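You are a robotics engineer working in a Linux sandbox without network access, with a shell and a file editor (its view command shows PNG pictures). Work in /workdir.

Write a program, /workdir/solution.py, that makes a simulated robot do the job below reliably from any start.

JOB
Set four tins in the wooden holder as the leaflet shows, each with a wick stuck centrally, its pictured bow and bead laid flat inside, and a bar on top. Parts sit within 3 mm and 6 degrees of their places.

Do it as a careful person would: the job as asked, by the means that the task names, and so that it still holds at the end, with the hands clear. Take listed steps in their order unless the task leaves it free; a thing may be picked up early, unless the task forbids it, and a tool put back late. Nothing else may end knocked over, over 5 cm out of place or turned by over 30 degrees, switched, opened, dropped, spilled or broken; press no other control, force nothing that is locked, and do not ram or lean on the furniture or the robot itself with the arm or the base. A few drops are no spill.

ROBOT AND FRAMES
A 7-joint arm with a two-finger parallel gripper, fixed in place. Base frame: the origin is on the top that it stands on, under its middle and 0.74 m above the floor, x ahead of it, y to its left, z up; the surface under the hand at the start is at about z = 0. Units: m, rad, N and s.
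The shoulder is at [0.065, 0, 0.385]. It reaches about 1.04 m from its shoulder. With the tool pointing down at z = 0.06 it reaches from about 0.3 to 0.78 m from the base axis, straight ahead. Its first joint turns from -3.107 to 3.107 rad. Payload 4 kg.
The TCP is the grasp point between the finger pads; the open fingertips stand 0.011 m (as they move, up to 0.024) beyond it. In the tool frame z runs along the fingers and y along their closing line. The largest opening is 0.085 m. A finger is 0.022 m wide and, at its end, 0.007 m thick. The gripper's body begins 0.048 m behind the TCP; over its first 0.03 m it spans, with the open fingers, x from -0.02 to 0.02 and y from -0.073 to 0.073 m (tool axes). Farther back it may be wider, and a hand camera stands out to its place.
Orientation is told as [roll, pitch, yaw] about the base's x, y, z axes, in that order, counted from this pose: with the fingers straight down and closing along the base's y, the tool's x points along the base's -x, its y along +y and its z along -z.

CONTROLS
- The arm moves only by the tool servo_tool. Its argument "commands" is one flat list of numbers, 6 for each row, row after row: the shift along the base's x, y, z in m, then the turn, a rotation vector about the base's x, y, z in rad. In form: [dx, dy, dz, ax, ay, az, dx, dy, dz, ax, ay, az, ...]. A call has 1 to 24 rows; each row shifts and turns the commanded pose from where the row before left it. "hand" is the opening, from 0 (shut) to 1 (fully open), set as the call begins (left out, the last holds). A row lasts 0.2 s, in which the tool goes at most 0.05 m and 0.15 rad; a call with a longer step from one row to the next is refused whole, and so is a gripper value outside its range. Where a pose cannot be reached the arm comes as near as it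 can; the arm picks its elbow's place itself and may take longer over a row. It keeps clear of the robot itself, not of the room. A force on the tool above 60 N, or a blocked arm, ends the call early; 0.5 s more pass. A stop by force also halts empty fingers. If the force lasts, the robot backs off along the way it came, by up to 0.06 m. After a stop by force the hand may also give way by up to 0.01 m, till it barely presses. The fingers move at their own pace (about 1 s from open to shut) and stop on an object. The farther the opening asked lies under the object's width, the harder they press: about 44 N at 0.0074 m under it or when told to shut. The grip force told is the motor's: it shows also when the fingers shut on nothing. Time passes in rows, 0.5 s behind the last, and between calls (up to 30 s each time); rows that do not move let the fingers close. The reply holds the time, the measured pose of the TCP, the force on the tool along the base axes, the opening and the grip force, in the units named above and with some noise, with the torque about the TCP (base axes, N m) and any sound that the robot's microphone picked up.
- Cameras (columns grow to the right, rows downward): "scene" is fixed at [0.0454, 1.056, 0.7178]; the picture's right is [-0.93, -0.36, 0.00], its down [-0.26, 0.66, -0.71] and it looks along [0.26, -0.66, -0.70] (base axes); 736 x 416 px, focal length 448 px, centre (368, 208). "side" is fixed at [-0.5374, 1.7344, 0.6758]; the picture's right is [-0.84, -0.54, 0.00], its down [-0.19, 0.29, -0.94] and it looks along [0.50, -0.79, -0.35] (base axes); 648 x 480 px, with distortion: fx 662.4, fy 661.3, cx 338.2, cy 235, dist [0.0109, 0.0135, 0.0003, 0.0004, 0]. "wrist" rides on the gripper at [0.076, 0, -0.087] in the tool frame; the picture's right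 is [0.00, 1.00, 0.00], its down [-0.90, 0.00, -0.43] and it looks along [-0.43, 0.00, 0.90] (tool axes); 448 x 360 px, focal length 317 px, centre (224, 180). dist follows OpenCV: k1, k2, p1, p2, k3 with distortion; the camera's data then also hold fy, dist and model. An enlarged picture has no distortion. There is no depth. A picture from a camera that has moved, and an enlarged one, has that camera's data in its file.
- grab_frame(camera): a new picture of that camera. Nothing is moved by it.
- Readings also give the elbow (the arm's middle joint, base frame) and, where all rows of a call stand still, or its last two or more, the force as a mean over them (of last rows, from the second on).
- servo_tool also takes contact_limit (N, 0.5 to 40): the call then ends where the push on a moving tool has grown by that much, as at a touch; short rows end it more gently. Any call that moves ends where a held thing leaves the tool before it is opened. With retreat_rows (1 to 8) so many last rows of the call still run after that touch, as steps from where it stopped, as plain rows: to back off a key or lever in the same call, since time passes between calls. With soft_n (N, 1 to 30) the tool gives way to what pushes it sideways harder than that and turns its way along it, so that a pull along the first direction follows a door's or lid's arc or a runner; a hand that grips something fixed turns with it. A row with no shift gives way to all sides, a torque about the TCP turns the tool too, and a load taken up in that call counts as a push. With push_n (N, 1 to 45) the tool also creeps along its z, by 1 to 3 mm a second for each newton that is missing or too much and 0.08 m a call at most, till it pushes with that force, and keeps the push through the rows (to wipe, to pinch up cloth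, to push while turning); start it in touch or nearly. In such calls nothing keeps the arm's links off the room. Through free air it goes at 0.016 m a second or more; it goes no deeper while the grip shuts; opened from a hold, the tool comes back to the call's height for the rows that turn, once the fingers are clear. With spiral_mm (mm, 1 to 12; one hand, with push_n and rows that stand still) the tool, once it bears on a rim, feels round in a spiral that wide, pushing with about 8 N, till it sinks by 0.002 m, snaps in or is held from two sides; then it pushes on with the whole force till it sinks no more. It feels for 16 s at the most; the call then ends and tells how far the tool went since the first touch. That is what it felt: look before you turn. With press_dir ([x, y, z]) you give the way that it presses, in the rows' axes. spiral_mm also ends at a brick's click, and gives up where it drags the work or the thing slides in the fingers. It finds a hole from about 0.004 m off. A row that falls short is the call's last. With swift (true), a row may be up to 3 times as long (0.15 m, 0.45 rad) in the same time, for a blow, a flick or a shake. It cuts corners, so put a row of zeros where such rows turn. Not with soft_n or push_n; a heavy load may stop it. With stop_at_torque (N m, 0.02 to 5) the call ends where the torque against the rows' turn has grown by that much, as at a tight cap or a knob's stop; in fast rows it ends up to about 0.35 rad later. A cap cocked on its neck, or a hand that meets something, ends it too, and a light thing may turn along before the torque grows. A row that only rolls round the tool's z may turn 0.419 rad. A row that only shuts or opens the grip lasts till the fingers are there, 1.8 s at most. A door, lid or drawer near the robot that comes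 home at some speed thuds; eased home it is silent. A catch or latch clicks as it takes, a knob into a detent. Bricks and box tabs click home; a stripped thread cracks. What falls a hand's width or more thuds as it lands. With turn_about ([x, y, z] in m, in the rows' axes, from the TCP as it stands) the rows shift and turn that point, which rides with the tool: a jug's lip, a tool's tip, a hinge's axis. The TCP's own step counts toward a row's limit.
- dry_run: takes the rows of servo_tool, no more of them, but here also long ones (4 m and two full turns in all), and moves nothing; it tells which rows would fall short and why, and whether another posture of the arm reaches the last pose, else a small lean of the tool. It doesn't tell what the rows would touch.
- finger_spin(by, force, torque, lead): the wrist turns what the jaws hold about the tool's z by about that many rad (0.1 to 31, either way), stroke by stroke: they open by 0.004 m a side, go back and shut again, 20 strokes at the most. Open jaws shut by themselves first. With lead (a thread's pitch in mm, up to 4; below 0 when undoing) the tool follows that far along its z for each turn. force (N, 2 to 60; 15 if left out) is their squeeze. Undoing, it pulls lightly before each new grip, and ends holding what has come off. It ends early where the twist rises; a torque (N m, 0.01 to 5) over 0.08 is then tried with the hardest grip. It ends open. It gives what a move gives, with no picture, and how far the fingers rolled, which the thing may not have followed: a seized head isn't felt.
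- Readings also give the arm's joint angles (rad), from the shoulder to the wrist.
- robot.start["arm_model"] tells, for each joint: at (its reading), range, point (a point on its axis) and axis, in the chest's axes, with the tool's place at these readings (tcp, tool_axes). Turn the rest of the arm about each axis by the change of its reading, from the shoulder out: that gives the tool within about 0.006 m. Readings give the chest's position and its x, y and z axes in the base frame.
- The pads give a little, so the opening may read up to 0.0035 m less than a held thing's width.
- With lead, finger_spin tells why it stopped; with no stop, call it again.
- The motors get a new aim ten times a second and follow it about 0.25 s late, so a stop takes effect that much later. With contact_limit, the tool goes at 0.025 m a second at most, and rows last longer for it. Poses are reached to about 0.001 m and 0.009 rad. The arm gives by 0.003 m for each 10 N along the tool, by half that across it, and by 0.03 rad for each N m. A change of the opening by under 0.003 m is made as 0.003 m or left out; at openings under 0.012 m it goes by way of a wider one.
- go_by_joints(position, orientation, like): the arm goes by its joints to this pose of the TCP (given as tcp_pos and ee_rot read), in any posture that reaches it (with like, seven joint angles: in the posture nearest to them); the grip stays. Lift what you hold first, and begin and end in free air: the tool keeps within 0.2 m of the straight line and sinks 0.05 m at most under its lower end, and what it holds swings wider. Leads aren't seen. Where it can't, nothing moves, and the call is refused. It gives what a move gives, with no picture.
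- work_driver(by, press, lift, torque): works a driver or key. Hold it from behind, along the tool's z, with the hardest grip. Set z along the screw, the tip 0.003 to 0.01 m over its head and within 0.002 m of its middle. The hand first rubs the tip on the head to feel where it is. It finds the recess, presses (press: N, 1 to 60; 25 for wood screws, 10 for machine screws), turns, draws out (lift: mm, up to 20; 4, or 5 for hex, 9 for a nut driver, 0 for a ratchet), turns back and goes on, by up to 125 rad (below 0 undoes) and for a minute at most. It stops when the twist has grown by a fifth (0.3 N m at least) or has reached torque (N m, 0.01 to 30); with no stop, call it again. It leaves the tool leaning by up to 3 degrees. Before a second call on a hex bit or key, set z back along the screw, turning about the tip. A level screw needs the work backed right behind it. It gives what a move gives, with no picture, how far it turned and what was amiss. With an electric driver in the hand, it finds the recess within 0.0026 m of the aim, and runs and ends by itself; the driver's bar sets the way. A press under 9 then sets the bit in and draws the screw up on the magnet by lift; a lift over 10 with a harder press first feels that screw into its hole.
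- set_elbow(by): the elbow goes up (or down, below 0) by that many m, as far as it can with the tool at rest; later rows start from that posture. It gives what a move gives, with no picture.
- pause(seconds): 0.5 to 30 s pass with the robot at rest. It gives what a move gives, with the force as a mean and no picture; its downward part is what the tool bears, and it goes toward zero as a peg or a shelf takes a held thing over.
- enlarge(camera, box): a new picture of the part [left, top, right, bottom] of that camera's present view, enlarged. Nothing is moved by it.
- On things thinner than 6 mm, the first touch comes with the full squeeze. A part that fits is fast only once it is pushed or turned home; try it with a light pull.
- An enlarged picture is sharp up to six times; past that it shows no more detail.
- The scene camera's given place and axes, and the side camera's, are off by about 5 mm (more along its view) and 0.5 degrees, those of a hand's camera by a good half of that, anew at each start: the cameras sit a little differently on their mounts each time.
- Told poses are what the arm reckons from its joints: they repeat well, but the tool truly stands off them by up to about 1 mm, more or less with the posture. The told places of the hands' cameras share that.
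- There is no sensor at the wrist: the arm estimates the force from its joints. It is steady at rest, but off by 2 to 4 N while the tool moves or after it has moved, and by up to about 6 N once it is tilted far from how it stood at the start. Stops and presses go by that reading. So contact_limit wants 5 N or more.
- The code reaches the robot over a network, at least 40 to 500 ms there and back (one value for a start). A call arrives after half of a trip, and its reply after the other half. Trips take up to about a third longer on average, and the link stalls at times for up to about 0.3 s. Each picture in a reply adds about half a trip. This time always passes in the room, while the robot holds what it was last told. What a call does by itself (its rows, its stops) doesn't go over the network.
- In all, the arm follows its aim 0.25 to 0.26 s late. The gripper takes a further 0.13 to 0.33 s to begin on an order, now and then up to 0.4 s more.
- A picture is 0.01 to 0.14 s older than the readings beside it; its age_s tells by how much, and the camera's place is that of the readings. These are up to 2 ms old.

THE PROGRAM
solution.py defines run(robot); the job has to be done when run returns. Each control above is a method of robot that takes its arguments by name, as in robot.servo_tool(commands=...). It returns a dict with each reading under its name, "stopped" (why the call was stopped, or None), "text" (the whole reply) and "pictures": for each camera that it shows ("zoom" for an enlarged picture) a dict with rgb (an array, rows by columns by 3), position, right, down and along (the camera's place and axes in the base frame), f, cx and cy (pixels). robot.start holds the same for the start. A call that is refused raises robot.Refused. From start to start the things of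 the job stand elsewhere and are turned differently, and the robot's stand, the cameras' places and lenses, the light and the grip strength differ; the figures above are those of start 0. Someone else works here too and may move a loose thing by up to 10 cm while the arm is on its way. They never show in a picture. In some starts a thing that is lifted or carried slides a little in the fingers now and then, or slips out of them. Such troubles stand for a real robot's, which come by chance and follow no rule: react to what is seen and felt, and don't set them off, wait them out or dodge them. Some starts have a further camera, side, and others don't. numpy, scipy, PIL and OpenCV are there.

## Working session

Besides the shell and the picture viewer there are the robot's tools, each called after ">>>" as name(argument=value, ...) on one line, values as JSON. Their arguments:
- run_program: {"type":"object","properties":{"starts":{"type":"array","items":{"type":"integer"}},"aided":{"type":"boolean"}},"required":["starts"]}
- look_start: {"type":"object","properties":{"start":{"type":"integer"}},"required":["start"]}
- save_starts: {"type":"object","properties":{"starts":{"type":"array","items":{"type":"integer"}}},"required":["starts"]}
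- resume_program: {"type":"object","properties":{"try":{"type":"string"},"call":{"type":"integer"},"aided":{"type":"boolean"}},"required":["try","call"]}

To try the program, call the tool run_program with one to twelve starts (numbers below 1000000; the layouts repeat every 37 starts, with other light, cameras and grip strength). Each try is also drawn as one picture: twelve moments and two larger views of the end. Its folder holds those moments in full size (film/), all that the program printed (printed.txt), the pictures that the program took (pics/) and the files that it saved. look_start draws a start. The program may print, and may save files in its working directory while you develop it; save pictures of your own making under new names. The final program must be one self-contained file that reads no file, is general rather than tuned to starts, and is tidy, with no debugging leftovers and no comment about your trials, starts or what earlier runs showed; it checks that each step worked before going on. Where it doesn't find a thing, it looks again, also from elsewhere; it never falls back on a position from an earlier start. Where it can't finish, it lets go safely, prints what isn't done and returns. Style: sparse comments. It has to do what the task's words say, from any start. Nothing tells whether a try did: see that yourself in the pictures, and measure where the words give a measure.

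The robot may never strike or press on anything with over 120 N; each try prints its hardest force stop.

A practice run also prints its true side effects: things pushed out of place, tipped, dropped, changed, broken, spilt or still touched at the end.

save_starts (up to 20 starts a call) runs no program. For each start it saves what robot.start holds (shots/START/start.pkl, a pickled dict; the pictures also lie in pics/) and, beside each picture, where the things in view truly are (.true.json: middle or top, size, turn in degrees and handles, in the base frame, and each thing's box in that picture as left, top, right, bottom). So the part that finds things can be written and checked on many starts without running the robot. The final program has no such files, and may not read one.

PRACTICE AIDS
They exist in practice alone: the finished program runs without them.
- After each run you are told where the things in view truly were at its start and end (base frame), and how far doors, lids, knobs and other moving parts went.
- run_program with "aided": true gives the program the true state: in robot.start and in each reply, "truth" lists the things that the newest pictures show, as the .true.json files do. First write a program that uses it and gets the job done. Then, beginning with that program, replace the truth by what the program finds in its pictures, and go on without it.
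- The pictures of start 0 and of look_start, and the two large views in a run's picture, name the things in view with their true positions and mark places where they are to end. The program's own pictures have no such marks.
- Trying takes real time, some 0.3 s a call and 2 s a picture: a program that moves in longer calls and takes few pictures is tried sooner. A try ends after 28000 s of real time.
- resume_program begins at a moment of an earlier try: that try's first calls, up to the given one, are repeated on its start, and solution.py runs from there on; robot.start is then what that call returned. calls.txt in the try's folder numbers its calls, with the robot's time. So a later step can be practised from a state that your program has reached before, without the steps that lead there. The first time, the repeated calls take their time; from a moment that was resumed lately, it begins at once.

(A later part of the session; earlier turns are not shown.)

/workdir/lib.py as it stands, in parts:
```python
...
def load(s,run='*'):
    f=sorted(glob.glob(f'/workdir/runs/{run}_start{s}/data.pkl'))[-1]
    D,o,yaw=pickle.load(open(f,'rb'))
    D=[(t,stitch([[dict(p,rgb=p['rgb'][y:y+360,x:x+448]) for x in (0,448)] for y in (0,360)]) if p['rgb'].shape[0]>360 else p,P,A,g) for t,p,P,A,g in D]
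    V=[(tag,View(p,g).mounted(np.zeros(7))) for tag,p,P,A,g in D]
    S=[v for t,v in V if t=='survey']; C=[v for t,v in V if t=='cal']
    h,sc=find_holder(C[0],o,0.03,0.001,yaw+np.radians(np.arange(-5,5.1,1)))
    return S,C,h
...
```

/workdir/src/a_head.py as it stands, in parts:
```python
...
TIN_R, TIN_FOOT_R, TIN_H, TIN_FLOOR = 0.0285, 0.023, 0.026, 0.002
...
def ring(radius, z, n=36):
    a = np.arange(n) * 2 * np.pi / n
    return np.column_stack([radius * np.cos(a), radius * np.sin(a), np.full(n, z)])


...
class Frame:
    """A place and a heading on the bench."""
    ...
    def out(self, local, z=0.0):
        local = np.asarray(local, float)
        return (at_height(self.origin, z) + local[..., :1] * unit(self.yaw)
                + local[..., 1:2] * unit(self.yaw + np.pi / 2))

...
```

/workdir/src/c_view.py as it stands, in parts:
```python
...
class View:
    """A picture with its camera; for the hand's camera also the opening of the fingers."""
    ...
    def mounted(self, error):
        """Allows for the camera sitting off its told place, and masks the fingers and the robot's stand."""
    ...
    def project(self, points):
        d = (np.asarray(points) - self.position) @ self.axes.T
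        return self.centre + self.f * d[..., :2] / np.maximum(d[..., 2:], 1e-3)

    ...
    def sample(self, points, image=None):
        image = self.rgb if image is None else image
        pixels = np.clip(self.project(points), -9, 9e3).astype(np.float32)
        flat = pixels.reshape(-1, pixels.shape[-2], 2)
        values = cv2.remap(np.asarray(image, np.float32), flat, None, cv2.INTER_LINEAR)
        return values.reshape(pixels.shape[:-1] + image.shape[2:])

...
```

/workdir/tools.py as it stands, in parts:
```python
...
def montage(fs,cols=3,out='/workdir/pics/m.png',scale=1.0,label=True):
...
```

```bash
cd /workdir && cat src/g_job.py src/z_run.py; cat exp/dev.py; cat build.sh; cat lib.py tools.py
```

```text
# ---------------------------------------------------------------- the job

BOW_OUT, BEAD_OUT, BAR_SEAT = 0.0093, -0.0125, TIN_H - 0.002
GOOD_FIT = {"tin": 0.55, "wick": 0.45, "bow": 0.6, "bead": 0.6, "bar": 0.6}


class Slid(Trouble):
    """The part is still held, but no longer as it was taken."""


class Job:
    def __init__(self, robot):
        self.robot, self.arm = robot, Arm(robot)
        self.mount = np.zeros(7)
        self.world = None
        self.done = {kind: [None] * 4 for kind in ("tin", "wick", "bow", "bead", "bar")}
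        self.held = self.grip = None
        self.ghosts, self.surveys = [], 0

    # ---- looking

    def picture(self):
        return View(self.robot.grab_frame(camera="wrist")["pictures"]["wrist"], self.arm.gap).mounted(self.mount)

    def enlarged(self, box):
        return self.robot.enlarge(camera="wrist", box=[int(round(x)) for x in box])["pictures"]["zoom"]

    def sharp_picture(self):
        h, w = self.robot.start["pictures"]["wrist"]["rgb"].shape[:2]
        tiles = [[self.enlarged([x, y, x + w / 2, y + h / 2]) for x in (0, w / 2)] for y in (0, h / 2)]
        return View(stitch(tiles), self.arm.gap).mounted(self.mount)

    def close_up(self, point, half):
        lens = self.robot.start["pictures"]["wrist"]
        size = np.array(lens["rgb"].shape[1::-1], float)
        d = CAMERA_AXES @ (self.arm.pose.into(point) - CAMERA_AT) - self.mount[:3]
        reach = size / 2 * np.clip(2 * lens["f"] * half / d[2] / size[1], 1 / 6, 1)
        middle = np.clip([lens["cx"], lens["cy"]] + lens["f"] * d[:2] / d[2], reach, size - reach)
        return View(self.enlarged([*(middle - reach), *(middle + reach)]), self.arm.gap).mounted(self.mount)

    def refit(self, part, views, **options):
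        if part.kind == "wick":
            return fit_wick(views, part, **options)
        if part.kind in ("bow", "bead"):
            return fit_trinket(views, part, self.world.palette, self.world.of("wick"), **options)
        return (fit_tin if part.kind == "tin" else fit_bar)(views, part, **options)

    def look_at(self, part, **options):
        """The part as the hand's camera shows it from where the hand is."""
        half = {"tin": 0.038, "wick": 0.034, "bar": 0.046}.get(part.kind, 0.02)
        if part.kind == "wick":
            options.setdefault("lift", 0.0003)
        return self.refit(part, [self.close_up(part.middle, half)], **options)

    def look_round(self, point, half, count=2):
        """Close-ups of a place from several sides."""
        clearance, views, sides = self.world.obstacles(), [], []
        for _ in range(count):
            options = []
            for side, slant in itertools.product(all_round(), np.radians([-20, -10, 10, 20])):
                pose = camera_pose(point, 0.21, side, slant)
                way = np.sin(slant) * unit(side)
                if within_reach(pose) and all(np.linalg.norm(way - other) > 0.3 for other in sides):
                    options.append((strain(pose) + 0.2 * abs(pose.twist - self.arm.twist) - abs(slant), pose, way))
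            for _, pose, way in sorted(options, key=lambda option: option[0]):
                if clearance(pose, self.arm.gap) > 0.015:
                    self.travel(pose)
                    views.append(self.close_up(point, half))
                    sides.append(way)
                    break
        return views

    def overview(self, holder):
        """Pictures of the bench round the holder from well above everything; each call takes others."""
        arm, views = self.arm, []
        arm.open_to(FULL_GAP)
        self.check(arm.shift(max(0.0, 0.31 - arm.pose.p[2]) * UP, 0.04))
        stand = np.vstack([shell(*STAND, 0.02), shell(*POLE, 0.02)])
        frame = Frame(holder.origin, holder.yaw + 0.3 * np.sin(2.0 * self.surveys))
        for row, y in enumerate((-0.32, -0.16, 0.0, 0.16, 0.31)):
            for x in (0.19, 0.0, -0.19)[::1 - 2 * (row % 2)]:
                options = []
                for side, slant in itertools.product(all_round(), np.radians([0, 10, -10, 20, -20, 30, -30])):
                    pose = camera_pose(frame.out([x, y]), 0.41 / np.cos(slant), side, slant)
                    pose = pose.moved(max(0.0, 0.285 - lowest(pose, body_boxes(arm.gap) + finger_boxes(arm.gap))) * UP)
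                    over_bench = min(apart(pose.wrist + SHOULDER, p) for p in np.linspace(SHOULDER, holder.origin, 5)) < 0.3
                    if within_reach(pose) and over_bench and apart(pose.p, holder.origin) < 0.42:
                        habit = 0.15 * abs(pose.twist - 0.8 * np.sin(2.5 * self.surveys)) + 0.1 * abs(pose.twist - arm.twist)
                        options.append((4 * abs(slant) + habit, pose))
                for _, pose in sorted(options, key=lambda option: option[0]):
                    path = sweep(arm.pose, arm.twist, pose)
                    if all(box_gap(p.into(stand), body_boxes(arm.gap)) > 0.03 for p in path[len(path) // 3:]):
                        self.check(arm.follow(path))
                        arm.raise_elbow()
                        arm.rest(1)
                        views.append(self.sharp_picture())
                        break
        self.surveys += 1
        return views

    def find_the_holder(self):
        arm, picture = self.arm, self.robot.start["pictures"]["scene"]
        for swing in (0.4, -0.8, 0.0):
            holder, score = find_holder(View(picture), SHOULDER, 0.8, 0.004, np.radians(np.arange(0, 360, 4)))
            if score > 0.72:
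                return holder
            self.check(arm.shift(max(0.0, 0.33 - arm.pose.p[2]) * UP, 0.04))
            aside = carried(arm.pose, Part("", SHOULDER), SHOULDER, swing)
            self.check(arm.follow(line(arm.pose, aside)))
            picture = self.robot.grab_frame(camera="scene")["pictures"]["scene"]
        raise Trouble("the holder was not found")

    def get_bearings(self):
        """Finds the holder, calibrates the hand's camera on its labels and maps the bench."""
        holder = self.find_the_holder()
        views = self.overview(holder)
        matches = [find_holder(view, holder.origin, 0.04, 0.0015, holder.yaw + np.radians(quarter + np.arange(-6, 6.1, 1.5)))
                   for view in showing(views, holder.origin)[:3] for quarter in (0, 90, 180, 270)]
        holder = max(matches, key=lambda match: match[1])[0]
        self.apply(*calibrate(views, holder), views)
        self.world = World(views, self.holder)
        near, clearance = [], self.world.obstacles()
        for twist, slant, distance, aside in ((0, 0, 0.27, 0), (1.3, -0.35, 0.3, 0.03), (2.4, -0.05, 0.25, 0),
                                              (1.2, 0.1, 0.36, -0.09), (0, -0.45, 0.3, 0), (-1.2, 0.1, 0.33, 0.09),
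                                              (-2.4, -0.27, 0.28, 0), (-1.4, 0, 0.24, 0)):
            side = heading(holder.origin - SHOULDER) + twist
            pose = camera_pose(Frame(holder.origin, side).out([-0.02, aside], HOLDER_TOP), distance, side, slant)
            if within_reach(pose) and clearance(pose, FULL_GAP) > 0.02:
                self.travel(pose)
                near.append(self.picture())
        self.apply(*calibrate(views + near, self.holder), views)
        self.world.holder = self.holder
        self.world.map(views)
        self.take_stock(views)

    def apply(self, mount, holder, views):
        self.mount, self.holder, self.arm.level = mount, holder, mount[6]
        self.arm.note(self.arm.reply)
        for view in views:
            view.mounted(mount)

    def look_again(self):
        views = self.overview(self.world.holder)
        self.world.map(views)
        self.take_stock(views)

    def take_stock(self, views):
        """Lists anew all the parts that are not in their places."""
        world = self.world
        world.parts = [part for part in world.parts if part.placed]
        area, palette = world.area, world.palette

        def fitted(spots):
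            spots = [replace(p, foot=at_height(p.foot, world.floor(p.foot))) for p in spots if not world.cluttered(p.foot)]
            return [self.refit(p, showing(views, p.foot + 0.01 * UP)[:4]) for p in spots[:150]]

        def keep(found, most=4):
            for part in sorted(found, key=lambda part: -part.score):
                others = world.of(part.kind)
                known = any(apart(part.middle, other.middle) < 0.009 for other in others + self.ghosts)
                if part.score > GOOD_FIT[part.kind] and len(others) < most and not known:
                    world.parts.append(part)

        keep(fitted(spot_tins(views, area, palette)))
        keep(fitted(spot_bars(views, area, palette, world.holder)))
        if len(world.of("wick")) < 4:
            keep([wick for wick in fitted(spot_standing_wicks(views, area, palette)) if wick.score > 0.55])
        if len(world.of("wick")) < 4:
            keep([fit_lying_wick(showing(views, wick.middle)[:4], wick)
                  for wick in spot_lying_wicks(views, area, palette) if not world.cluttered(wick.middle)])
        keep(fitted(spot_trinkets(views, area, palette, world.holder)), most=12)

    # ---- moving

    def check(self, stopped):
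        if stopped:
            raise Trouble(f"the arm was stopped: {stopped}")

    def load(self):
        if self.held is None:
            return []
        local = self.grip.pose.into(np.vstack([body_points(self.held), self.held.foot]))
        return [(local.min(0), local.max(0))]

    def travel(self, goal):
        """Goes to a pose in free air, no higher than the things on the way demand."""
        arm, load, clearance = self.arm, self.load(), self.world.obstacles([self.held])
        for height in np.arange(min(arm.pose.p[2], goal.p[2]), 0.34, 0.012):
            up, over = (pose.moved(max(0.0, height - pose.p[2]) * UP) for pose in (arm.pose, goal))
            path = sweep(up, arm.twist, over)
            if all(clearance(pose, arm.gap, load) > 0.007 and lowest(pose, finger_boxes(arm.gap) + load) > 0.008
                   for pose in path):
                break
        self.check(arm.follow(line(arm.pose, up) + [up] + path + [over] + line(over, goal)))
        arm.raise_elbow()
        if np.linalg.norm(arm.pose.p - goal.p) > 0.002 or np.linalg.norm(arm.pose.axes - goal.axes) > 0.02:
            if np.linalg.norm(arm.pose.p - goal.p) < 0.06:
                self.check(arm.follow(line(arm.pose, goal)))
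        if np.linalg.norm(arm.pose.p - goal.p) > 0.005 or np.linalg.norm(arm.pose.axes - goal.axes) > 0.07:
            raise Trouble("the arm did not reach its pose")

    def approach(self, goal, way, last=0.008):
        """Goes along `way` to `last` before a pose and lines up with it there."""
        before = goal.moved(-last * way)
        self.check(self.arm.follow(line(self.arm.pose, before, 0.015)))
        self.check(self.arm.settle(before))

    def feel(self, by):
        """Goes on gently; tells whether that ended at a touch."""
        stopped = self.arm.shift(by, 0.003, contact_limit=5)
        if stopped and self.held and not self.holding():
            raise Trouble(f"the {self.held.kind} slipped out")
        return bool(stopped)

    def holding(self):
        return abs(self.arm.gap - self.grip.width) < (0.0012 if self.grip.width < 0.01 else 0.0022)

    # ---- taking

    def places(self, part, k):
        """Where the part may end in pocket k, as (foot, yaw)."""
        yaw = self.world.holder.yaw
        if part.kind == "tin":
            return [(self.world.pocket(k), a) for a in all_round()]
        tin = self.done["tin"][k]
        if part.kind == "wick":
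            return [(tin.foot + TIN_FLOOR * UP, a) for a in all_round()]
        if part.kind == "bar":
            return [(at_height(self.done["wick"][k].foot, tin.foot[2] + BAR_SEAT), yaw + a) for a in (0, np.pi)
                    for yaw in [yaw + np.pi / 2]]
        middle = (self.world.pocket(k) + self.done["wick"][k].foot) / 2
        return [(Frame(middle, yaw).out([BOW_OUT if part.kind == "bow" else BEAD_OUT, 0], tin.foot[2] + TIN_FLOOR), yaw)]

    def best_pose(self, part, grip, places, skip=()):
        """The easiest of the poses that bring the part to one of the places, with its cost and place."""
        clearance, best = self.world.obstacles([part, *skip]), (np.inf, None, None)
        if part.kind == "bead":
            part = replace(part, yaw=heading(grip.pose.axes[:, 2]))
        poses = [(carried(grip.pose, part, *place), place) for place in places]
        for pose, place in sorted(poses, key=lambda option: strain(option[0])):
            if strain(pose) < best[0] and within_reach(pose) and within_reach(pose.moved(0.06 * UP)):
                cost = strain(pose) + risk(min(clearance(pose.moved(rise * UP), grip.wide) for rise in (0, 0.025)))
                best = min(best, (cost, pose, place), key=lambda option: option[0])
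        return best

    def contents(self, k):
        return [parts[k] for parts in self.done.values() if parts[k]]

    def plan(self, parts, k):
        """The part and grip that promise the safest way to pocket k; with k None, to anywhere."""
        options = [(grip.cost + strain(grip.pose) + (0 if grip.direct else 2), part, grip)
                   for part in parts for grip in GRIPS[part.kind](part, self.world)
                   if within_reach(grip.pose) and within_reach(grip.hover)]
        clearances, rated = {part: self.world.obstacles([part]) for part in parts}, []
        for cost, part, grip in sorted(options, key=lambda option: option[0]):
            if len(rated) >= 4 and cost > sorted(option[0] for option in rated)[3]:
                break
            lifted = 0.004 * (part.lying and not grip.rights)
            cost += risk(min(clearances[part](grip.pose.backed(back), grip.wide) for back in (lifted, 0.02, 0.04, 0.065)))
            if grip.direct and k is not None:
                placing = self.best_pose(part, grip, self.places(part, k), self.contents(k))[0]
                grip.direct = placing < 4
                cost += placing if grip.direct else 2
            rated.append((cost, part, grip))
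        for cost, part, grip in sorted(rated, key=lambda option: option[0])[:12]:
            if cost < 14 and self.arm.can_follow(sweep(self.arm.pose, self.arm.twist, grip.hover)[::2] + [grip.hover, grip.pose]):
                return part, grip
        raise Trouble(f"there is no way to take a {parts[0].kind}")

    def update(self, part, seen):
        if seen.score < GOOD_FIT[part.kind]:
            raise Trouble(f"a {part.kind} is not where it was")
        part.foot, part.yaw, part.axis, part.score = seen.foot, seen.yaw, seen.axis, seen.score

    def study(self, wick):
        """Makes sure of a lying wick from near by."""
        seen = fit_lying_wick(self.look_round(wick.middle, 0.06), wick)
        if seen.score < GOOD_FIT["wick"]:
            self.ghosts.append(wick)
        self.update(wick, seen)

    def take(self, parts, k):
        arm = self.arm
< truncated lines 284-370 >
...  height = max(TAB_R, part.foot[2] - lowest(grip.pose, finger_boxes(grip.width)))
        best = (np.inf, None, None)
        for rank, spot in enumerate(self.free_spots(part)[:40:3]):
            places = [(at_height(spot - goal.lying * WICK_H / 2 * unit(a), height + 0.0007), a) for a in all_round(12)]
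            if goal.lying or part.kind in ("bow", "bar"):
                places = [place for place in places if self.handy(replace(goal, foot=place[0], yaw=place[1]))]
            cost, pose, place = self.best_pose(goal, grip, places, [part])
            best = min(best, (cost + 0.05 * rank, pose, place), key=lambda option: option[0])
            if best[0] < 0.3 + 0.05 * rank:
                break
        if best[0] > 4:
            raise Trouble(f"there is no room to set a {part.kind} down")
        _, pose, (foot, yaw) = best
        self.travel(pose.moved(0.025 * UP))
        self.approach(pose, -UP, 0.01)
        self.feel(pose.p - arm.pose.p)
        if goal.lying:
            part.foot, part.yaw, part.axis = at_height(foot, TAB_R), yaw, np.cos(0.12) * unit(yaw) - np.sin(0.12) * UP
        else:
            part.foot, part.yaw, part.axis = at_height(foot, 0.0), yaw, UP.copy()
        self.let_go()

    def handy(self, part):
        """Whether a part that lay so could be taken in the grip that it needs next."""
        if part.lying:
            part = replace(part, foot=at_height(part.foot, TAB_R), axis=np.cos(0.12) * unit(part.yaw) - np.sin(0.12) * UP)
        clearance = self.world.obstacles([self.held])
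        return any((grip.direct or grip.rights) and within_reach(grip.pose) and within_reach(grip.hover)
                   and strain(grip.pose) < 0.3 and min(clearance(p, grip.wide) for p in (grip.pose, grip.hover)) > 0.005
                   for grip in GRIPS[part.kind](part, self.world))

    def carry_over(self, k, rise):
        """Brings the held part above its place in pocket k; gives that place."""
        _, pose, place = self.best_pose(self.held, self.grip, self.places(self.held, k), self.contents(k))
        if pose is None:
            raise Slid(f"the {self.held.kind} cannot reach its place in this grip")
        self.travel(pose.moved(rise * UP))
        return place

    def confirm(self, part, k, foot, yaw, slack):
        """Looks at a part that was let go; counts it as done if it lies in its place."""
        part.foot, part.axis = foot, UP.copy()
        part.yaw = part.yaw if yaw is None else yaw
        self.update(part, self.look_at(part))
        if apart(part.foot, foot) > slack or (yaw is not None and abs(wrap(part.yaw - yaw)) > np.radians(5)):
            raise Trouble(f"the {part.kind} is not in its place")
        part.placed, self.done[part.kind][k] = True, part

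    def put_tin(self, k):
        arm, tin = self.arm, self.held
        foot, _ = self.carry_over(k, 0.02)
        goal = self.line_up(foot, None, 0.003)
        self.approach(goal, -UP, 0.011)
        self.feel(goal.p - 0.002 * UP - arm.pose.p)
        if arm.pose.p[2] > goal.p[2] + 0.003:
            self.check(arm.shift(0.02 * UP))
            raise Slid("the tin does not go into its pocket")
        self.let_go(0.067)
        self.confirm(tin, k, foot, None, 0.002)

    def put_wick(self, k):
        arm, wick, tin = self.arm, self.held, self.done["tin"][k]
        foot, _ = self.carry_over(k, 0.035)
        self.update(tin, self.look_at(tin))
        foot = at_height(tin.foot, foot[2])
        self.approach(self.line_up(foot, None, 0.002), -UP, 0.003)
        goal = self.line_up(foot, None, 0.002)
        self.approach(goal, -UP, 0.003)
        if not self.feel(-0.007 * UP) or abs(arm.pose.p[2] - goal.p[2]) > 0.004:
            self.check(arm.shift(0.035 * UP))
            raise Slid("the wick does not meet the tin's floor where it should")
        touch = arm.pose
        for force in (13, 17, 21):
            self.press(force)
            self.check(arm.shift(touch.p + 0.005 * UP - arm.pose.p, 0.003))
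            arm.rest(1)
            lifted = self.look_at(replace(tin, foot=tin.foot + 0.004 * UP))
            left = self.look_at(tin)
            self.feel(touch.p - arm.pose.p)
            if apart(lifted.foot, tin.foot) < apart(left.foot, tin.foot):
                break
        else:
            self.check(arm.shift(0.035 * UP))
            raise Slid("the wick does not stick")
        self.let_go(0.016)
        wick.placed, self.done["wick"][k] = True, wick
        self.update(tin, self.look_at(tin))
        self.confirm(wick, k, at_height(tin.foot, foot[2]), None, 0.003)

    def press(self, force):
        arm = self.arm
        self.check(arm.shift(0.0015 * UP))
        arm.rest(2)
        free = arm.force[2]
        for _ in range(12):
            self.check(arm.shift(-0.0015 * UP))
            if abs(arm.force[2] - free) > force:
                break
        arm.rest(6)

    def put_bow(self, k):
        """The fingers straddle the wick and drop the bow from as low as they fit into the tin."""
        arm, bow = self.arm, self.held
        foot, yaw = self.carry_over(k, 0.064)
        goal = self.line_up(foot + 0.0095 * UP, yaw, 0.0015)
        self.approach(goal, -UP, 0.056)
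        self.approach(goal, -UP, 0.018)
        self.feel(goal.p - arm.pose.p)
        self.let_go(0.0245, then=0.016, way=0.07 * UP)
        self.confirm(bow, k, foot, yaw, 0.0026)

    def put_bead(self, k):
        arm, bead = self.arm, self.held
        foot, yaw = self.carry_over(k, 0.064)
        goal = self.line_up(foot + 0.0004 * UP, None, 0.0015)
        way = 0.015 * unit(yaw) + 0.07 * UP
        self.approach(goal, -way / 0.07, 0.056)
        self.approach(goal, -way / 0.07, 0.012)
        self.feel(goal.p - arm.pose.p)
        self.let_go(0.016, way=way)
        self.confirm(bead, k, foot, None, 0.0026)

    def put_bar(self, k):
        arm, bar, wick = self.arm, self.held, self.done["wick"][k]
        foot, yaw = self.carry_over(k, 0.042)
        tip = wick.foot + WICK_H * wick.axis
        goal = self.line_up(at_height(tip, foot[2]), yaw, 0.003)
        self.approach(goal, -UP, tip[2] + 0.003 - foot[2])
        self.feel(goal.p - 0.002 * UP - arm.pose.p)
        if arm.pose.p[2] > goal.p[2] + 0.003:
            self.check(arm.shift((tip[2] + 0.012 - self.in_hand().foot[2]) * UP))
            raise Slid("the bar does not go over the wick")
        self.let_go(0.022)
        self.confirm(bar, k, foot, yaw, 0.0026)

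    # ---- the steps

    def loose(self, kind, k):
        parts = self.world.of(kind, placed=False)
        if kind in ("bow", "bead"):
            inks = self.world.palette.inks[kind]

            def unlike(part, ink):
                return np.linalg.norm((part.tone - ink)[1:])

            parts = [part for part in parts if unlike(part, inks[k]) < min(0.45, 0.1 + min(unlike(part, ink) for ink in inks))]
        return parts

    def in_the_way(self, k):
        """Loose parts where the tin of pocket k has to go."""
        return [part for part in self.world.parts if not part.placed and part.kind != "tin"
                and np.linalg.norm((body_points(part) - self.world.pocket(k))[:, :2], axis=1).min() < TIN_R + 0.005]

    def recover(self):
        """Puts down what is still held, gets the hand clear and looks at the bench anew."""
        if self.held and self.holding():
            try:
                self.check(self.arm.shift(0.02 * UP))
                self.park()
            except Trouble:
                self.set_down_here()
        self.held = None
        self.arm.shift(-0.04 * self.arm.pose.axes[:, 2])
        self.look_again()

    def set_down_here(self):
        if self.held and self.holding():
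            self.arm.shift(-max(0.0, lowest(self.arm.pose, finger_boxes(self.arm.gap) + self.load())) * UP, 0.004, contact_limit=5)
            self.arm.open_to(self.grip.wide)
        self.held = None

    def step(self, kind, k):
        setbacks = 0
        for _ in range(16):
            try:
                blocking = self.in_the_way(k) if kind == "tin" else []
                parts = blocking or self.loose(kind, k)
                if not parts:
                    raise Trouble(f"no {kind} was found")
                self.take(parts, None if blocking else k)
                if self.grip.direct and not blocking:
                    getattr(self, "put_" + kind)(k)
                    return
                self.park()
            except Trouble as trouble:
                print(f"{kind} {k + 1}: {trouble}")
                if self.done[kind][k]:
                    return
                setbacks += 1
                if setbacks == 6:
                    break
                self.recover()
        raise Trouble(f"{kind} {k + 1} could not be put in")

    def work(self):
        self.get_bearings()
        for kind in self.done:
            for k in range(4):
                if kind == "bar":
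                    wick = self.done["wick"][k]
                    self.update(wick, fit_wick(self.look_round(wick.middle, 0.036), wick, lift=0.0005, sway=0.05))
                self.step(kind, k)

    def finish(self):
        self.set_down_here()
        self.arm.shift(max(0.0, 0.2 - self.arm.pose.p[2]) * UP, 0.03)
        missing = [f"{kind} {k + 1}" for kind, parts in self.done.items() for k in range(4) if not parts[k]]
        print("Not done: " + ", ".join(missing) if missing else "All four tins are ready.")


def run(robot):
    job = Job(robot)
    try:
        job.work()
    except (Trouble, robot.Refused) as trouble:
        print(f"Stopping: {trouble}")
    finally:
        job.finish()
import time, pickle
np.set_printoptions(suppress=True, linewidth=200, precision=2)
def run(robot):
    job = Job(robot); t0=time.time(); LOG=open('log.txt','w'); VIEWS=[]
    def log(*a): print(f'{job.arm.reply["clock"]:.0f}s', *a, file=LOG, flush=True)
    def loc(p):
        h=job.world.holder
        return f'{p.kind} {np.append(h.into(p.foot),p.foot[2])*1000} yaw {np.degrees(wrap(p.yaw-h.yaw)):.1f}'+(f' ax {p.axis}' if p.kind=='wick' else '')+f' sc {p.score:.2f}'
    def hook(obj,name,after):
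        f=getattr(obj,name)
        def g(*a,**k):
            r=f(*a,**k); after(r,*a,**k); return r
        setattr(obj,name,g)
    hook(job,'take_stock',lambda r,v:(log('STOCK',round(time.time()-t0),*['\n    '+loc(p) for p in job.world.parts if not p.placed]),pickle.dump(([(x.rgb.clip(0,255).astype(np.uint8),x.told,x.f,x.centre,x.gap) for x in v],job.mount,job.holder.origin,job.holder.yaw),open(f'survey{job.surveys}.pkl','wb'))))
    hook(job,'apply',lambda r,m,h,v:log('mount',m*1000,h.origin*1000,np.degrees(h.yaw)))
    hook(job,'plan',lambda r,ps,k:log('PLAN',k,loc(r[0]),'cost',round(r[1].cost,2),'direct',r[1].direct,'rights',r[1].rights,'lean',np.degrees(r[1].pose.tilt).round(),'twist',round(r[1].pose.twist,2),'w',r[1].wide))
    n=[0]
    def seen(r,p,**k): log('  look #%d'%n[0],loc(r),'d',np.round(job.world.holder.into(r.foot)-job.world.holder.into(p.foot),5)*1000,round(np.degrees(wrap(r.yaw-p.yaw)),1))
    hook(job,'look_at',seen)
    def keep(r,*a): VIEWS.append((r.rgb.astype(np.uint8),r.told,r.f,r.centre,r.gap)); n[0]=len(VIEWS)-1
    hook(job,'close_up',keep)
    hook(job,'feel',lambda r,by:log('  feel',by*1000,r,'z',round(job.arm.pose.p[2]*1000,1),'F',job.arm.force))
    hook(job,'press',lambda r,f:log('  press',f,job.arm.force,round(job.arm.pose.p[2]*1000,1)))
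    hook(job,'take',lambda r,*a:log('  took gap',job.arm.gap,job.arm.reply['grip_force'],'q',np.round(job.arm.reply['joint angles'],1)))
    hook(job,'park',lambda r:log('  parked'))
    hook(job,'study',lambda r,w:log('  studied',loc(w)))
    hook(job.arm,'note',lambda r,rep:r and log('  STOP',r[:150],'gap',rep['finger_gap']))
    hook(job.arm,'can_follow',lambda r,p:r or log('  dry run says no'))
    import builtins
    globals()['print']=lambda *a,**k:(builtins.print(*a,**k), k.get('file') or builtins.print('!!',*a,file=LOG,flush=True))
    try:
        job.work()
    except (Trouble, robot.Refused) as trouble:
        print(f"Stopping: {trouble}")
    finally:
        job.finish()
        pickle.dump((VIEWS,job.mount,job.holder.origin,job.holder.yaw),open('views.pkl','wb'))
        print('real',round(time.time()-t0))
#!/bin/bash
cat src/[a-y]_*.py ${1:-src/z_run.py} > solution.py
import glob
exec(compile(''.join(open(f).read() for f in sorted(glob.glob('/workdir/src/[a-y]_*.py'))),'solution','exec'))
import pickle
def load(s,run='*'):
    f=sorted(glob.glob(f'/workdir/runs/{run}_start{s}/data.pkl'))[-1]
    D,o,yaw=pickle.load(open(f,'rb'))
    D=[(t,stitch([[dict(p,rgb=p['rgb'][y:y+360,x:x+448]) for x in (0,448)] for y in (0,360)]) if p['rgb'].shape[0]>360 else p,P,A,g) for t,p,P,A,g in D]
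    V=[(tag,View(p,g).mounted(np.zeros(7))) for tag,p,P,A,g in D]
    S=[v for t,v in V if t=='survey']; C=[v for t,v in V if t=='cal']
    h,sc=find_holder(C[0],o,0.03,0.001,yaw+np.radians(np.arange(-5,5.1,1)))
    return S,C,h
def loadcal(s,run='*'):
    S,C,h=load(s,run); e,h=calibrate(S+C,h)
    for v in S+C: v.mounted(e)
    return S,C,h
import json,pickle,glob,numpy as np,cv2
def truth(s):
    T={}
    for f in glob.glob(f'shots/{s}/pics/*.true.json'):
        for t in json.load(open(f))['things']:
            T[(t['name'],tuple(t['centre']))]=t
    return list(T.values())
def start(s): return pickle.load(open(f'shots/{s}/start.pkl','rb'))
def montage(fs,cols=3,out='/workdir/pics/m.png',scale=1.0,label=True):
    ims=[]
    for f in fs:
        im=cv2.imread(f) if isinstance(f,str) else f
        im=im.copy()
        if scale!=1: im=cv2.resize(im,None,fx=scale,fy=scale,interpolation=cv2.INTER_AREA if scale<1 else cv2.INTER_CUBIC)
        if label and isinstance(f,str): cv2.putText(im,f.split('/')[-1][:-4],(3,12),0,0.4,(0,255,255),1)
        ims.append(im)
    h=max(i.shape[0] for i in ims); w=max(i.shape[1] for i in ims)
    rows=(len(ims)+cols-1)//cols
    M=np.zeros((rows*h,cols*w,3),np.uint8)
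    for k,i in enumerate(ims): M[k//cols*h:k//cols*h+i.shape[0],k%cols*w:k%cols*w+i.shape[1]]=i
    cv2.imwrite(out,M)
def pic(f):
    d=json.load(open(f[:-4]+'.json'))
    for k in ('position','right','down','along'): d[k]=np.array(d[k])
    d['rgb']=cv2.imread(f)[:,:,::-1].copy()
    return d
def pics(run): return sorted(glob.glob(f'/workdir/runs/{run}*/pics/*.png'))
def hframe(s):
    b=[t for t in truth(s) if t['name']=='puffy blue bow'][0]
    a=np.radians(b['yaw']+90); R=np.array([[np.cos(a),-np.sin(a)],[np.sin(a),np.cos(a)]])
    return R,np.array(b['centre'][:2])-R@[0.293,0.247]
def ortho(p,R,o,x0,x1,y0,y1,z,res):
    X,Y=np.meshgrid(np.arange(x0,x1,res),np.arange(y1,y0,-res))
    P=np.stack([X,Y],-1)@R.T+o
    D=np.dstack([P,np.full(X.shape,z)])-p['position']
    w=D@p['along']; u=p['cx']+p['f']*(D@p['right'])/w-.5; v=p['cy']+p['f']*(D@p['down'])/w-.5
    return cv2.remap(p['rgb'],u.astype(np.float32),v.astype(np.float32),cv2.INTER_CUBIC)[:,:,::-1]
def rundir(s,run=None): return sorted(glob.glob(f'/workdir/runs/{run or "*"}_start{s}'))[-1]
```

```bash
cd /workdir && sed -n 280,375p src/g_job.py
```

```text
        self.update(wick, seen)

    def take(self, parts, k):
        arm = self.arm
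        part, grip = self.plan(parts, k)
        if part.lying:
            self.study(part)
            part, grip = self.plan([part], k)
        for _ in range(3):
            arm.open_to(grip.wide)
            self.travel(grip.hover)
            planned = replace(part)
            self.update(part, self.look_at(part))
            grip.pose = carried(grip.pose, planned, at_height(part.foot, planned.foot[2]), part.yaw)
            if apart(part.foot, planned.foot) < 0.003 and abs(wrap(part.yaw - planned.yaw)) < 0.12:
                break
            part, grip = self.plan([part], k)
        else:
            raise Trouble(f"a {part.kind} does not hold still")
        way = grip.pose.axes[:, 2]
        self.approach(grip.pose, way, {"tin": 0.02, "wick": 0.012 if part.lying else 0.026}.get(part.kind, 0.014))
        touched = self.feel(grip.pose.p - arm.pose.p)
        if part.lying and grip.pose.into(part.middle)[2] > 0 and not touched and lowest(grip.pose, finger_boxes(0.0023)) < self.world.floor(part.middle) + 0.001:
            touched = self.feel(-0.002 * UP)
        if touched and arm.pose.p[2] - grip.pose.p[2] > 0.003:
            arm.shift(-0.05 * way)
            raise Trouble(f"something is in the way of a {part.kind}")
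        self.check(arm.shift(0.0005 * UP) if touched else arm.settle(grip.pose))
        arm.open_to(grip.squeeze)
        arm.rest(2)
        self.held, self.grip = part, grip
        if not self.holding():
            self.let_go()
            raise Trouble(f"the grip on a {part.kind} failed")
        grip.pose = arm.pose
        self.check(arm.shift(0.012 * UP, 0.006))
        self.check(arm.shift(-0.03 * way, 0.015))
        if not self.holding():
            raise Trouble(f"the {part.kind} slipped out")

    def in_hand(self):
        """Where the held part would be if it had stayed as it was taken."""
        part, spin = self.held, self.arm.pose.axes @ self.grip.pose.axes.T
        return replace(part, foot=self.arm.pose.out(self.grip.pose.into(part.foot)), axis=spin @ part.axis,
                       yaw=heading(spin @ unit(part.yaw)))

    def line_up(self, foot, yaw, slack):
        """Looks at the held part; gives the pose that brings it to its place."""
        expected = self.in_hand()
        seen = self.look_at(expected)
        if not self.holding():
            raise Trouble(f"the {seen.kind} slipped out")
        if seen.score < 0.8 * GOOD_FIT[seen.kind] or apart(seen.foot, expected.foot) > slack:
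            raise Slid(f"the {seen.kind} has slid in the fingers")
        return carried(self.arm.pose, replace(seen, foot=at_height(seen.foot, expected.foot[2])), foot,
                       seen.yaw if yaw is None else yaw)

    def let_go(self, gap=None, then=None, way=None):
        arm, wide = self.arm, self.grip.wide
        self.held = None
        arm.open_to(gap or wide)
        arm.rest(1)
        if then:
            arm.open_to(then)
        self.check(arm.shift(-0.065 * arm.pose.axes[:, 2] if way is None else way, 0.012))
        arm.rest(1)

    # ---- putting down

    def free_spots(self, part):
        """Bare places on the bench with room all round, the handiest first."""
        world = self.world
        spots = world.holder.out(lattice((-0.3, -0.3), (0.3, 0.3), 0.02))
        taken = np.vstack([world.fixtures, world.furniture] + [body_points(p) for p in world.parts if p is not part])
        room = cKDTree(taken[:, :2]).query(spots[:, :2])[0] - (0.03 if part.kind in ("tin", "bar") or part.lying else 0.01)
        out = np.linalg.norm((spots - SHOULDER)[:, :2], axis=1)
        costs = (4 * ramp(room, 0.07 if part.lying else 0.045, 0.01) + 10 * np.maximum(abs(out - 0.47) - 0.1, 0)
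                 + 2 * np.linalg.norm(spots - part.foot, axis=1) + np.linalg.norm(spots - world.holder.origin, axis=1))
        return [spots[k] for k in np.argsort(costs) if room[k] > 0.012 and not world.cluttered(spots[k])
                and world.floor(spots[k]) == 0]

    def park(self):
        """Sets the held part down on the bench, where it can be taken in a better grip."""
        arm, part, grip = self.arm, self.held, self.grip
        goal, height = part, 0.0
        if grip.rights:
            spin = Rotation.align_vectors([UP], [part.axis])[0].as_matrix()
            grip = replace(grip, pose=Pose(part.foot + spin @ (grip.pose.p - part.foot), spin @ grip.pose.axes))
            goal = replace(part, axis=UP.copy())
        elif part.lying:
            height = max(TAB_R, part.foot[2] - lowest(grip.pose, finger_boxes(grip.width)))
        best = (np.inf, None, None)
        for rank, spot in enumerate(self.free_spots(part)[:40:3]):
            places = [(at_height(spot - goal.lying * WICK_H / 2 * unit(a), height + 0.0007), a) for a in all_round(12)]
            if goal.lying or part.kind in ("bow", "bar"):
                places = [place for place in places if self.handy(replace(goal, foot=place[0], yaw=place[1]))]
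```

```bash
cd /workdir && cat > exp/v.py <<'E'
from lib import *
from tools import *
def views(run):
    V,mount,o,yaw=pickle.load(open(run+'/views.pkl','rb'))
    return [mk(v,mount) for v in V],Frame(o,yaw)
def mk(v,mount):
    rgb,told,f,c,gap=v
    return View(dict(rgb=rgb,position=told[0],right=told[1][0],down=told[1][1],along=told[1][2],f=f,cx=c[0]+.5,cy=c[1]+.5),gap).mounted(mount)
def survey(run,n=1):
    V,mount,o,yaw=pickle.load(open(f'{run}/survey{n}.pkl','rb'))
    return [mk(v,mount) for v in V],Frame(o,yaw)
def bgr(v,mask=False):
    im=v.rgb.clip(0,255).astype(np.uint8)[:,:,::-1].copy()
    if mask:
        cs,_=cv2.findContours(np.uint8(v.free<.5),cv2.RETR_LIST,cv2.CHAIN_APPROX_NONE); cv2.drawContours(im,cs,-1,(0,0,255),1)
    return im
def dots(im,v,pts,col=(0,255,0)):
    for p in v.project(pts): cv2.circle(im,tuple(int(round(x*8)) for x in p),8,col,-1,cv2.LINE_AA,3)
    return im
E
cp exp/v.py vv.py
python - <<'E'
from vv import *
V,h=views('runs/019_start0')
ims=[]
for k,(loc,z) in enumerate([((-162.93,75.24),0),((-47.04,43.4),25.9),((-180.41,39.98),0),((-46.48,42.08),26.1)]):
    im=bgr(V[k],True); dots(im,V[k],h.out(np.array(loc)/1000,z/1000)+ring(TIN_R,TIN_H,60)); ims.append(im)
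montage(ims,2,scale=1.6)
E
```

```text
(no output)
```

View /workdir/pics/m.png

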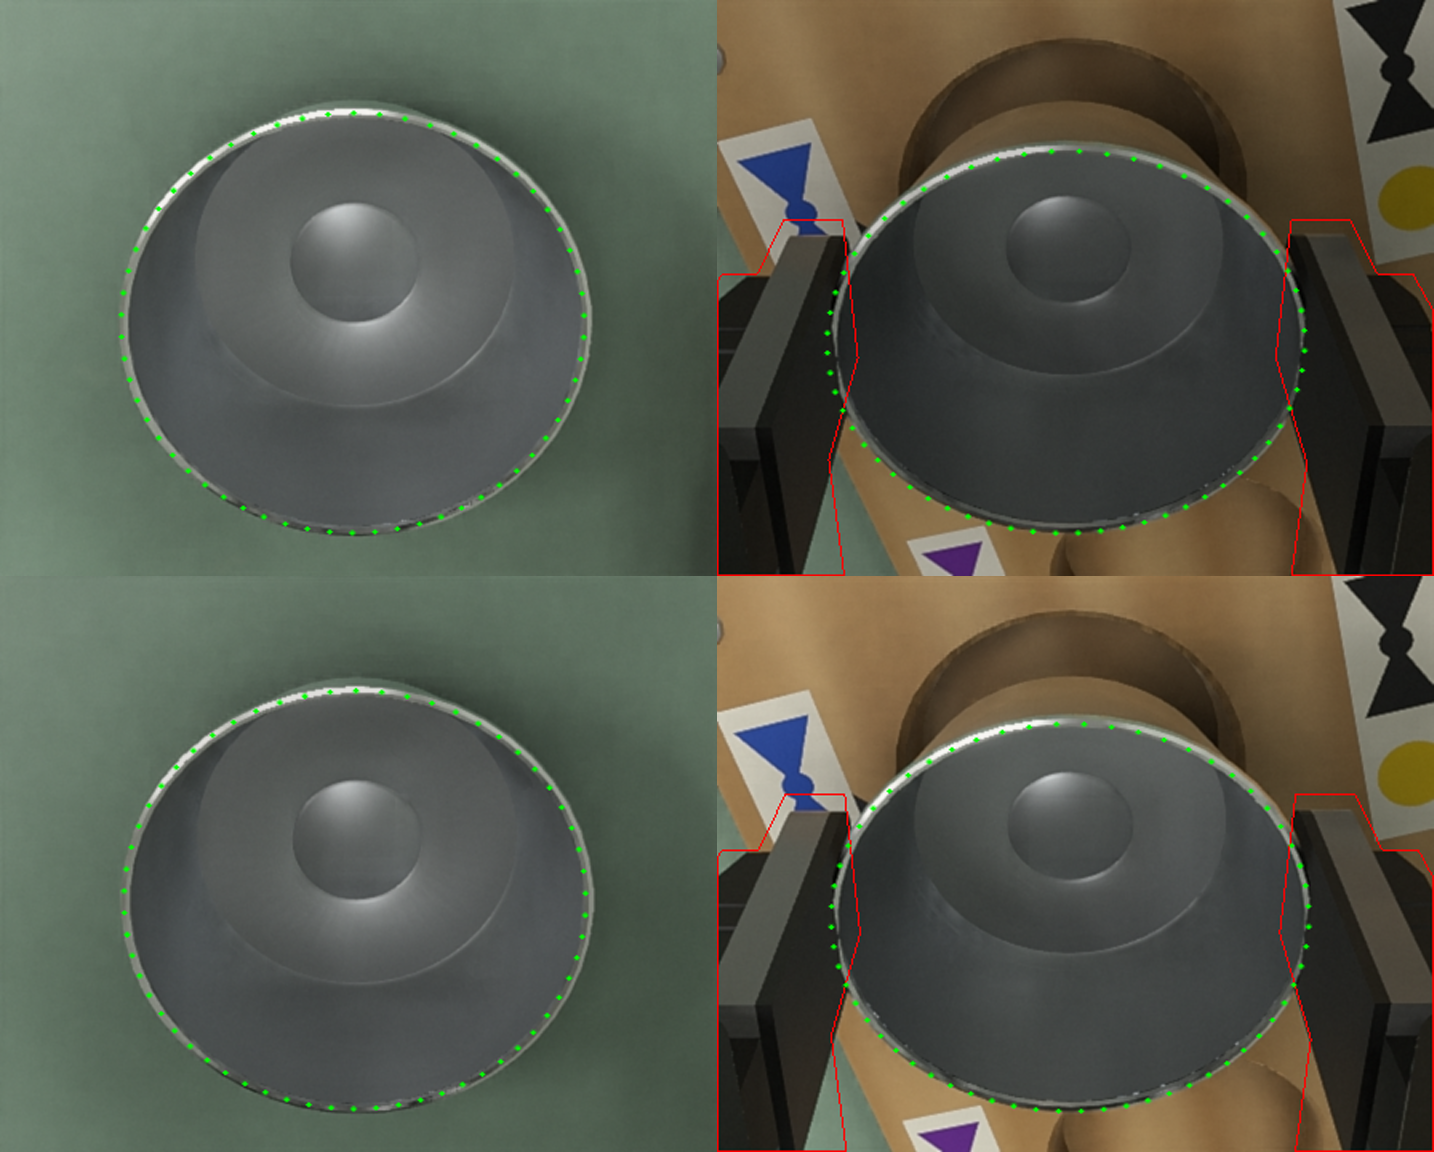

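```bash
cd /workdir && python - <<'E'
from vv import *
V,h=views('runs/019_start0')
ims=[]
for k,(loc,z) in enumerate([((-162.93,75.24),0),((-47.04,43.4),25.9)]):
    v=V[k]; c=h.out(np.array(loc)/1000,z/1000)
    a=np.linspace(0,2*np.pi,720); r=np.linspace(0.0245,0.0325,160)
    for zz,r in ((TIN_H,r),(0.002,np.linspace(0.005,0.025,200))):
        P=c+np.stack([np.outer(r,np.cos(a)),np.outer(r,np.sin(a)),np.full((len(r),len(a)),zz)],-1)
        im=(v.sample(P)*1.5).clip(0,255).astype(np.uint8)[:,:,::-1].copy()
        for rr in np.arange(np.ceil(r[0]*1000),r[-1]*1000,1 if zz>.01 else 2):
            y=int((rr/1000-r[0])/(r[1]-r[0])); cv2.putText(im,str(int(rr)),(0,y+4),0,.35,(0,255,255)); im[y,20::12]=(0,255,255)
        ims.append(im)
montage(ims,1,scale=1.6)
E
```

```text
(no output)
```

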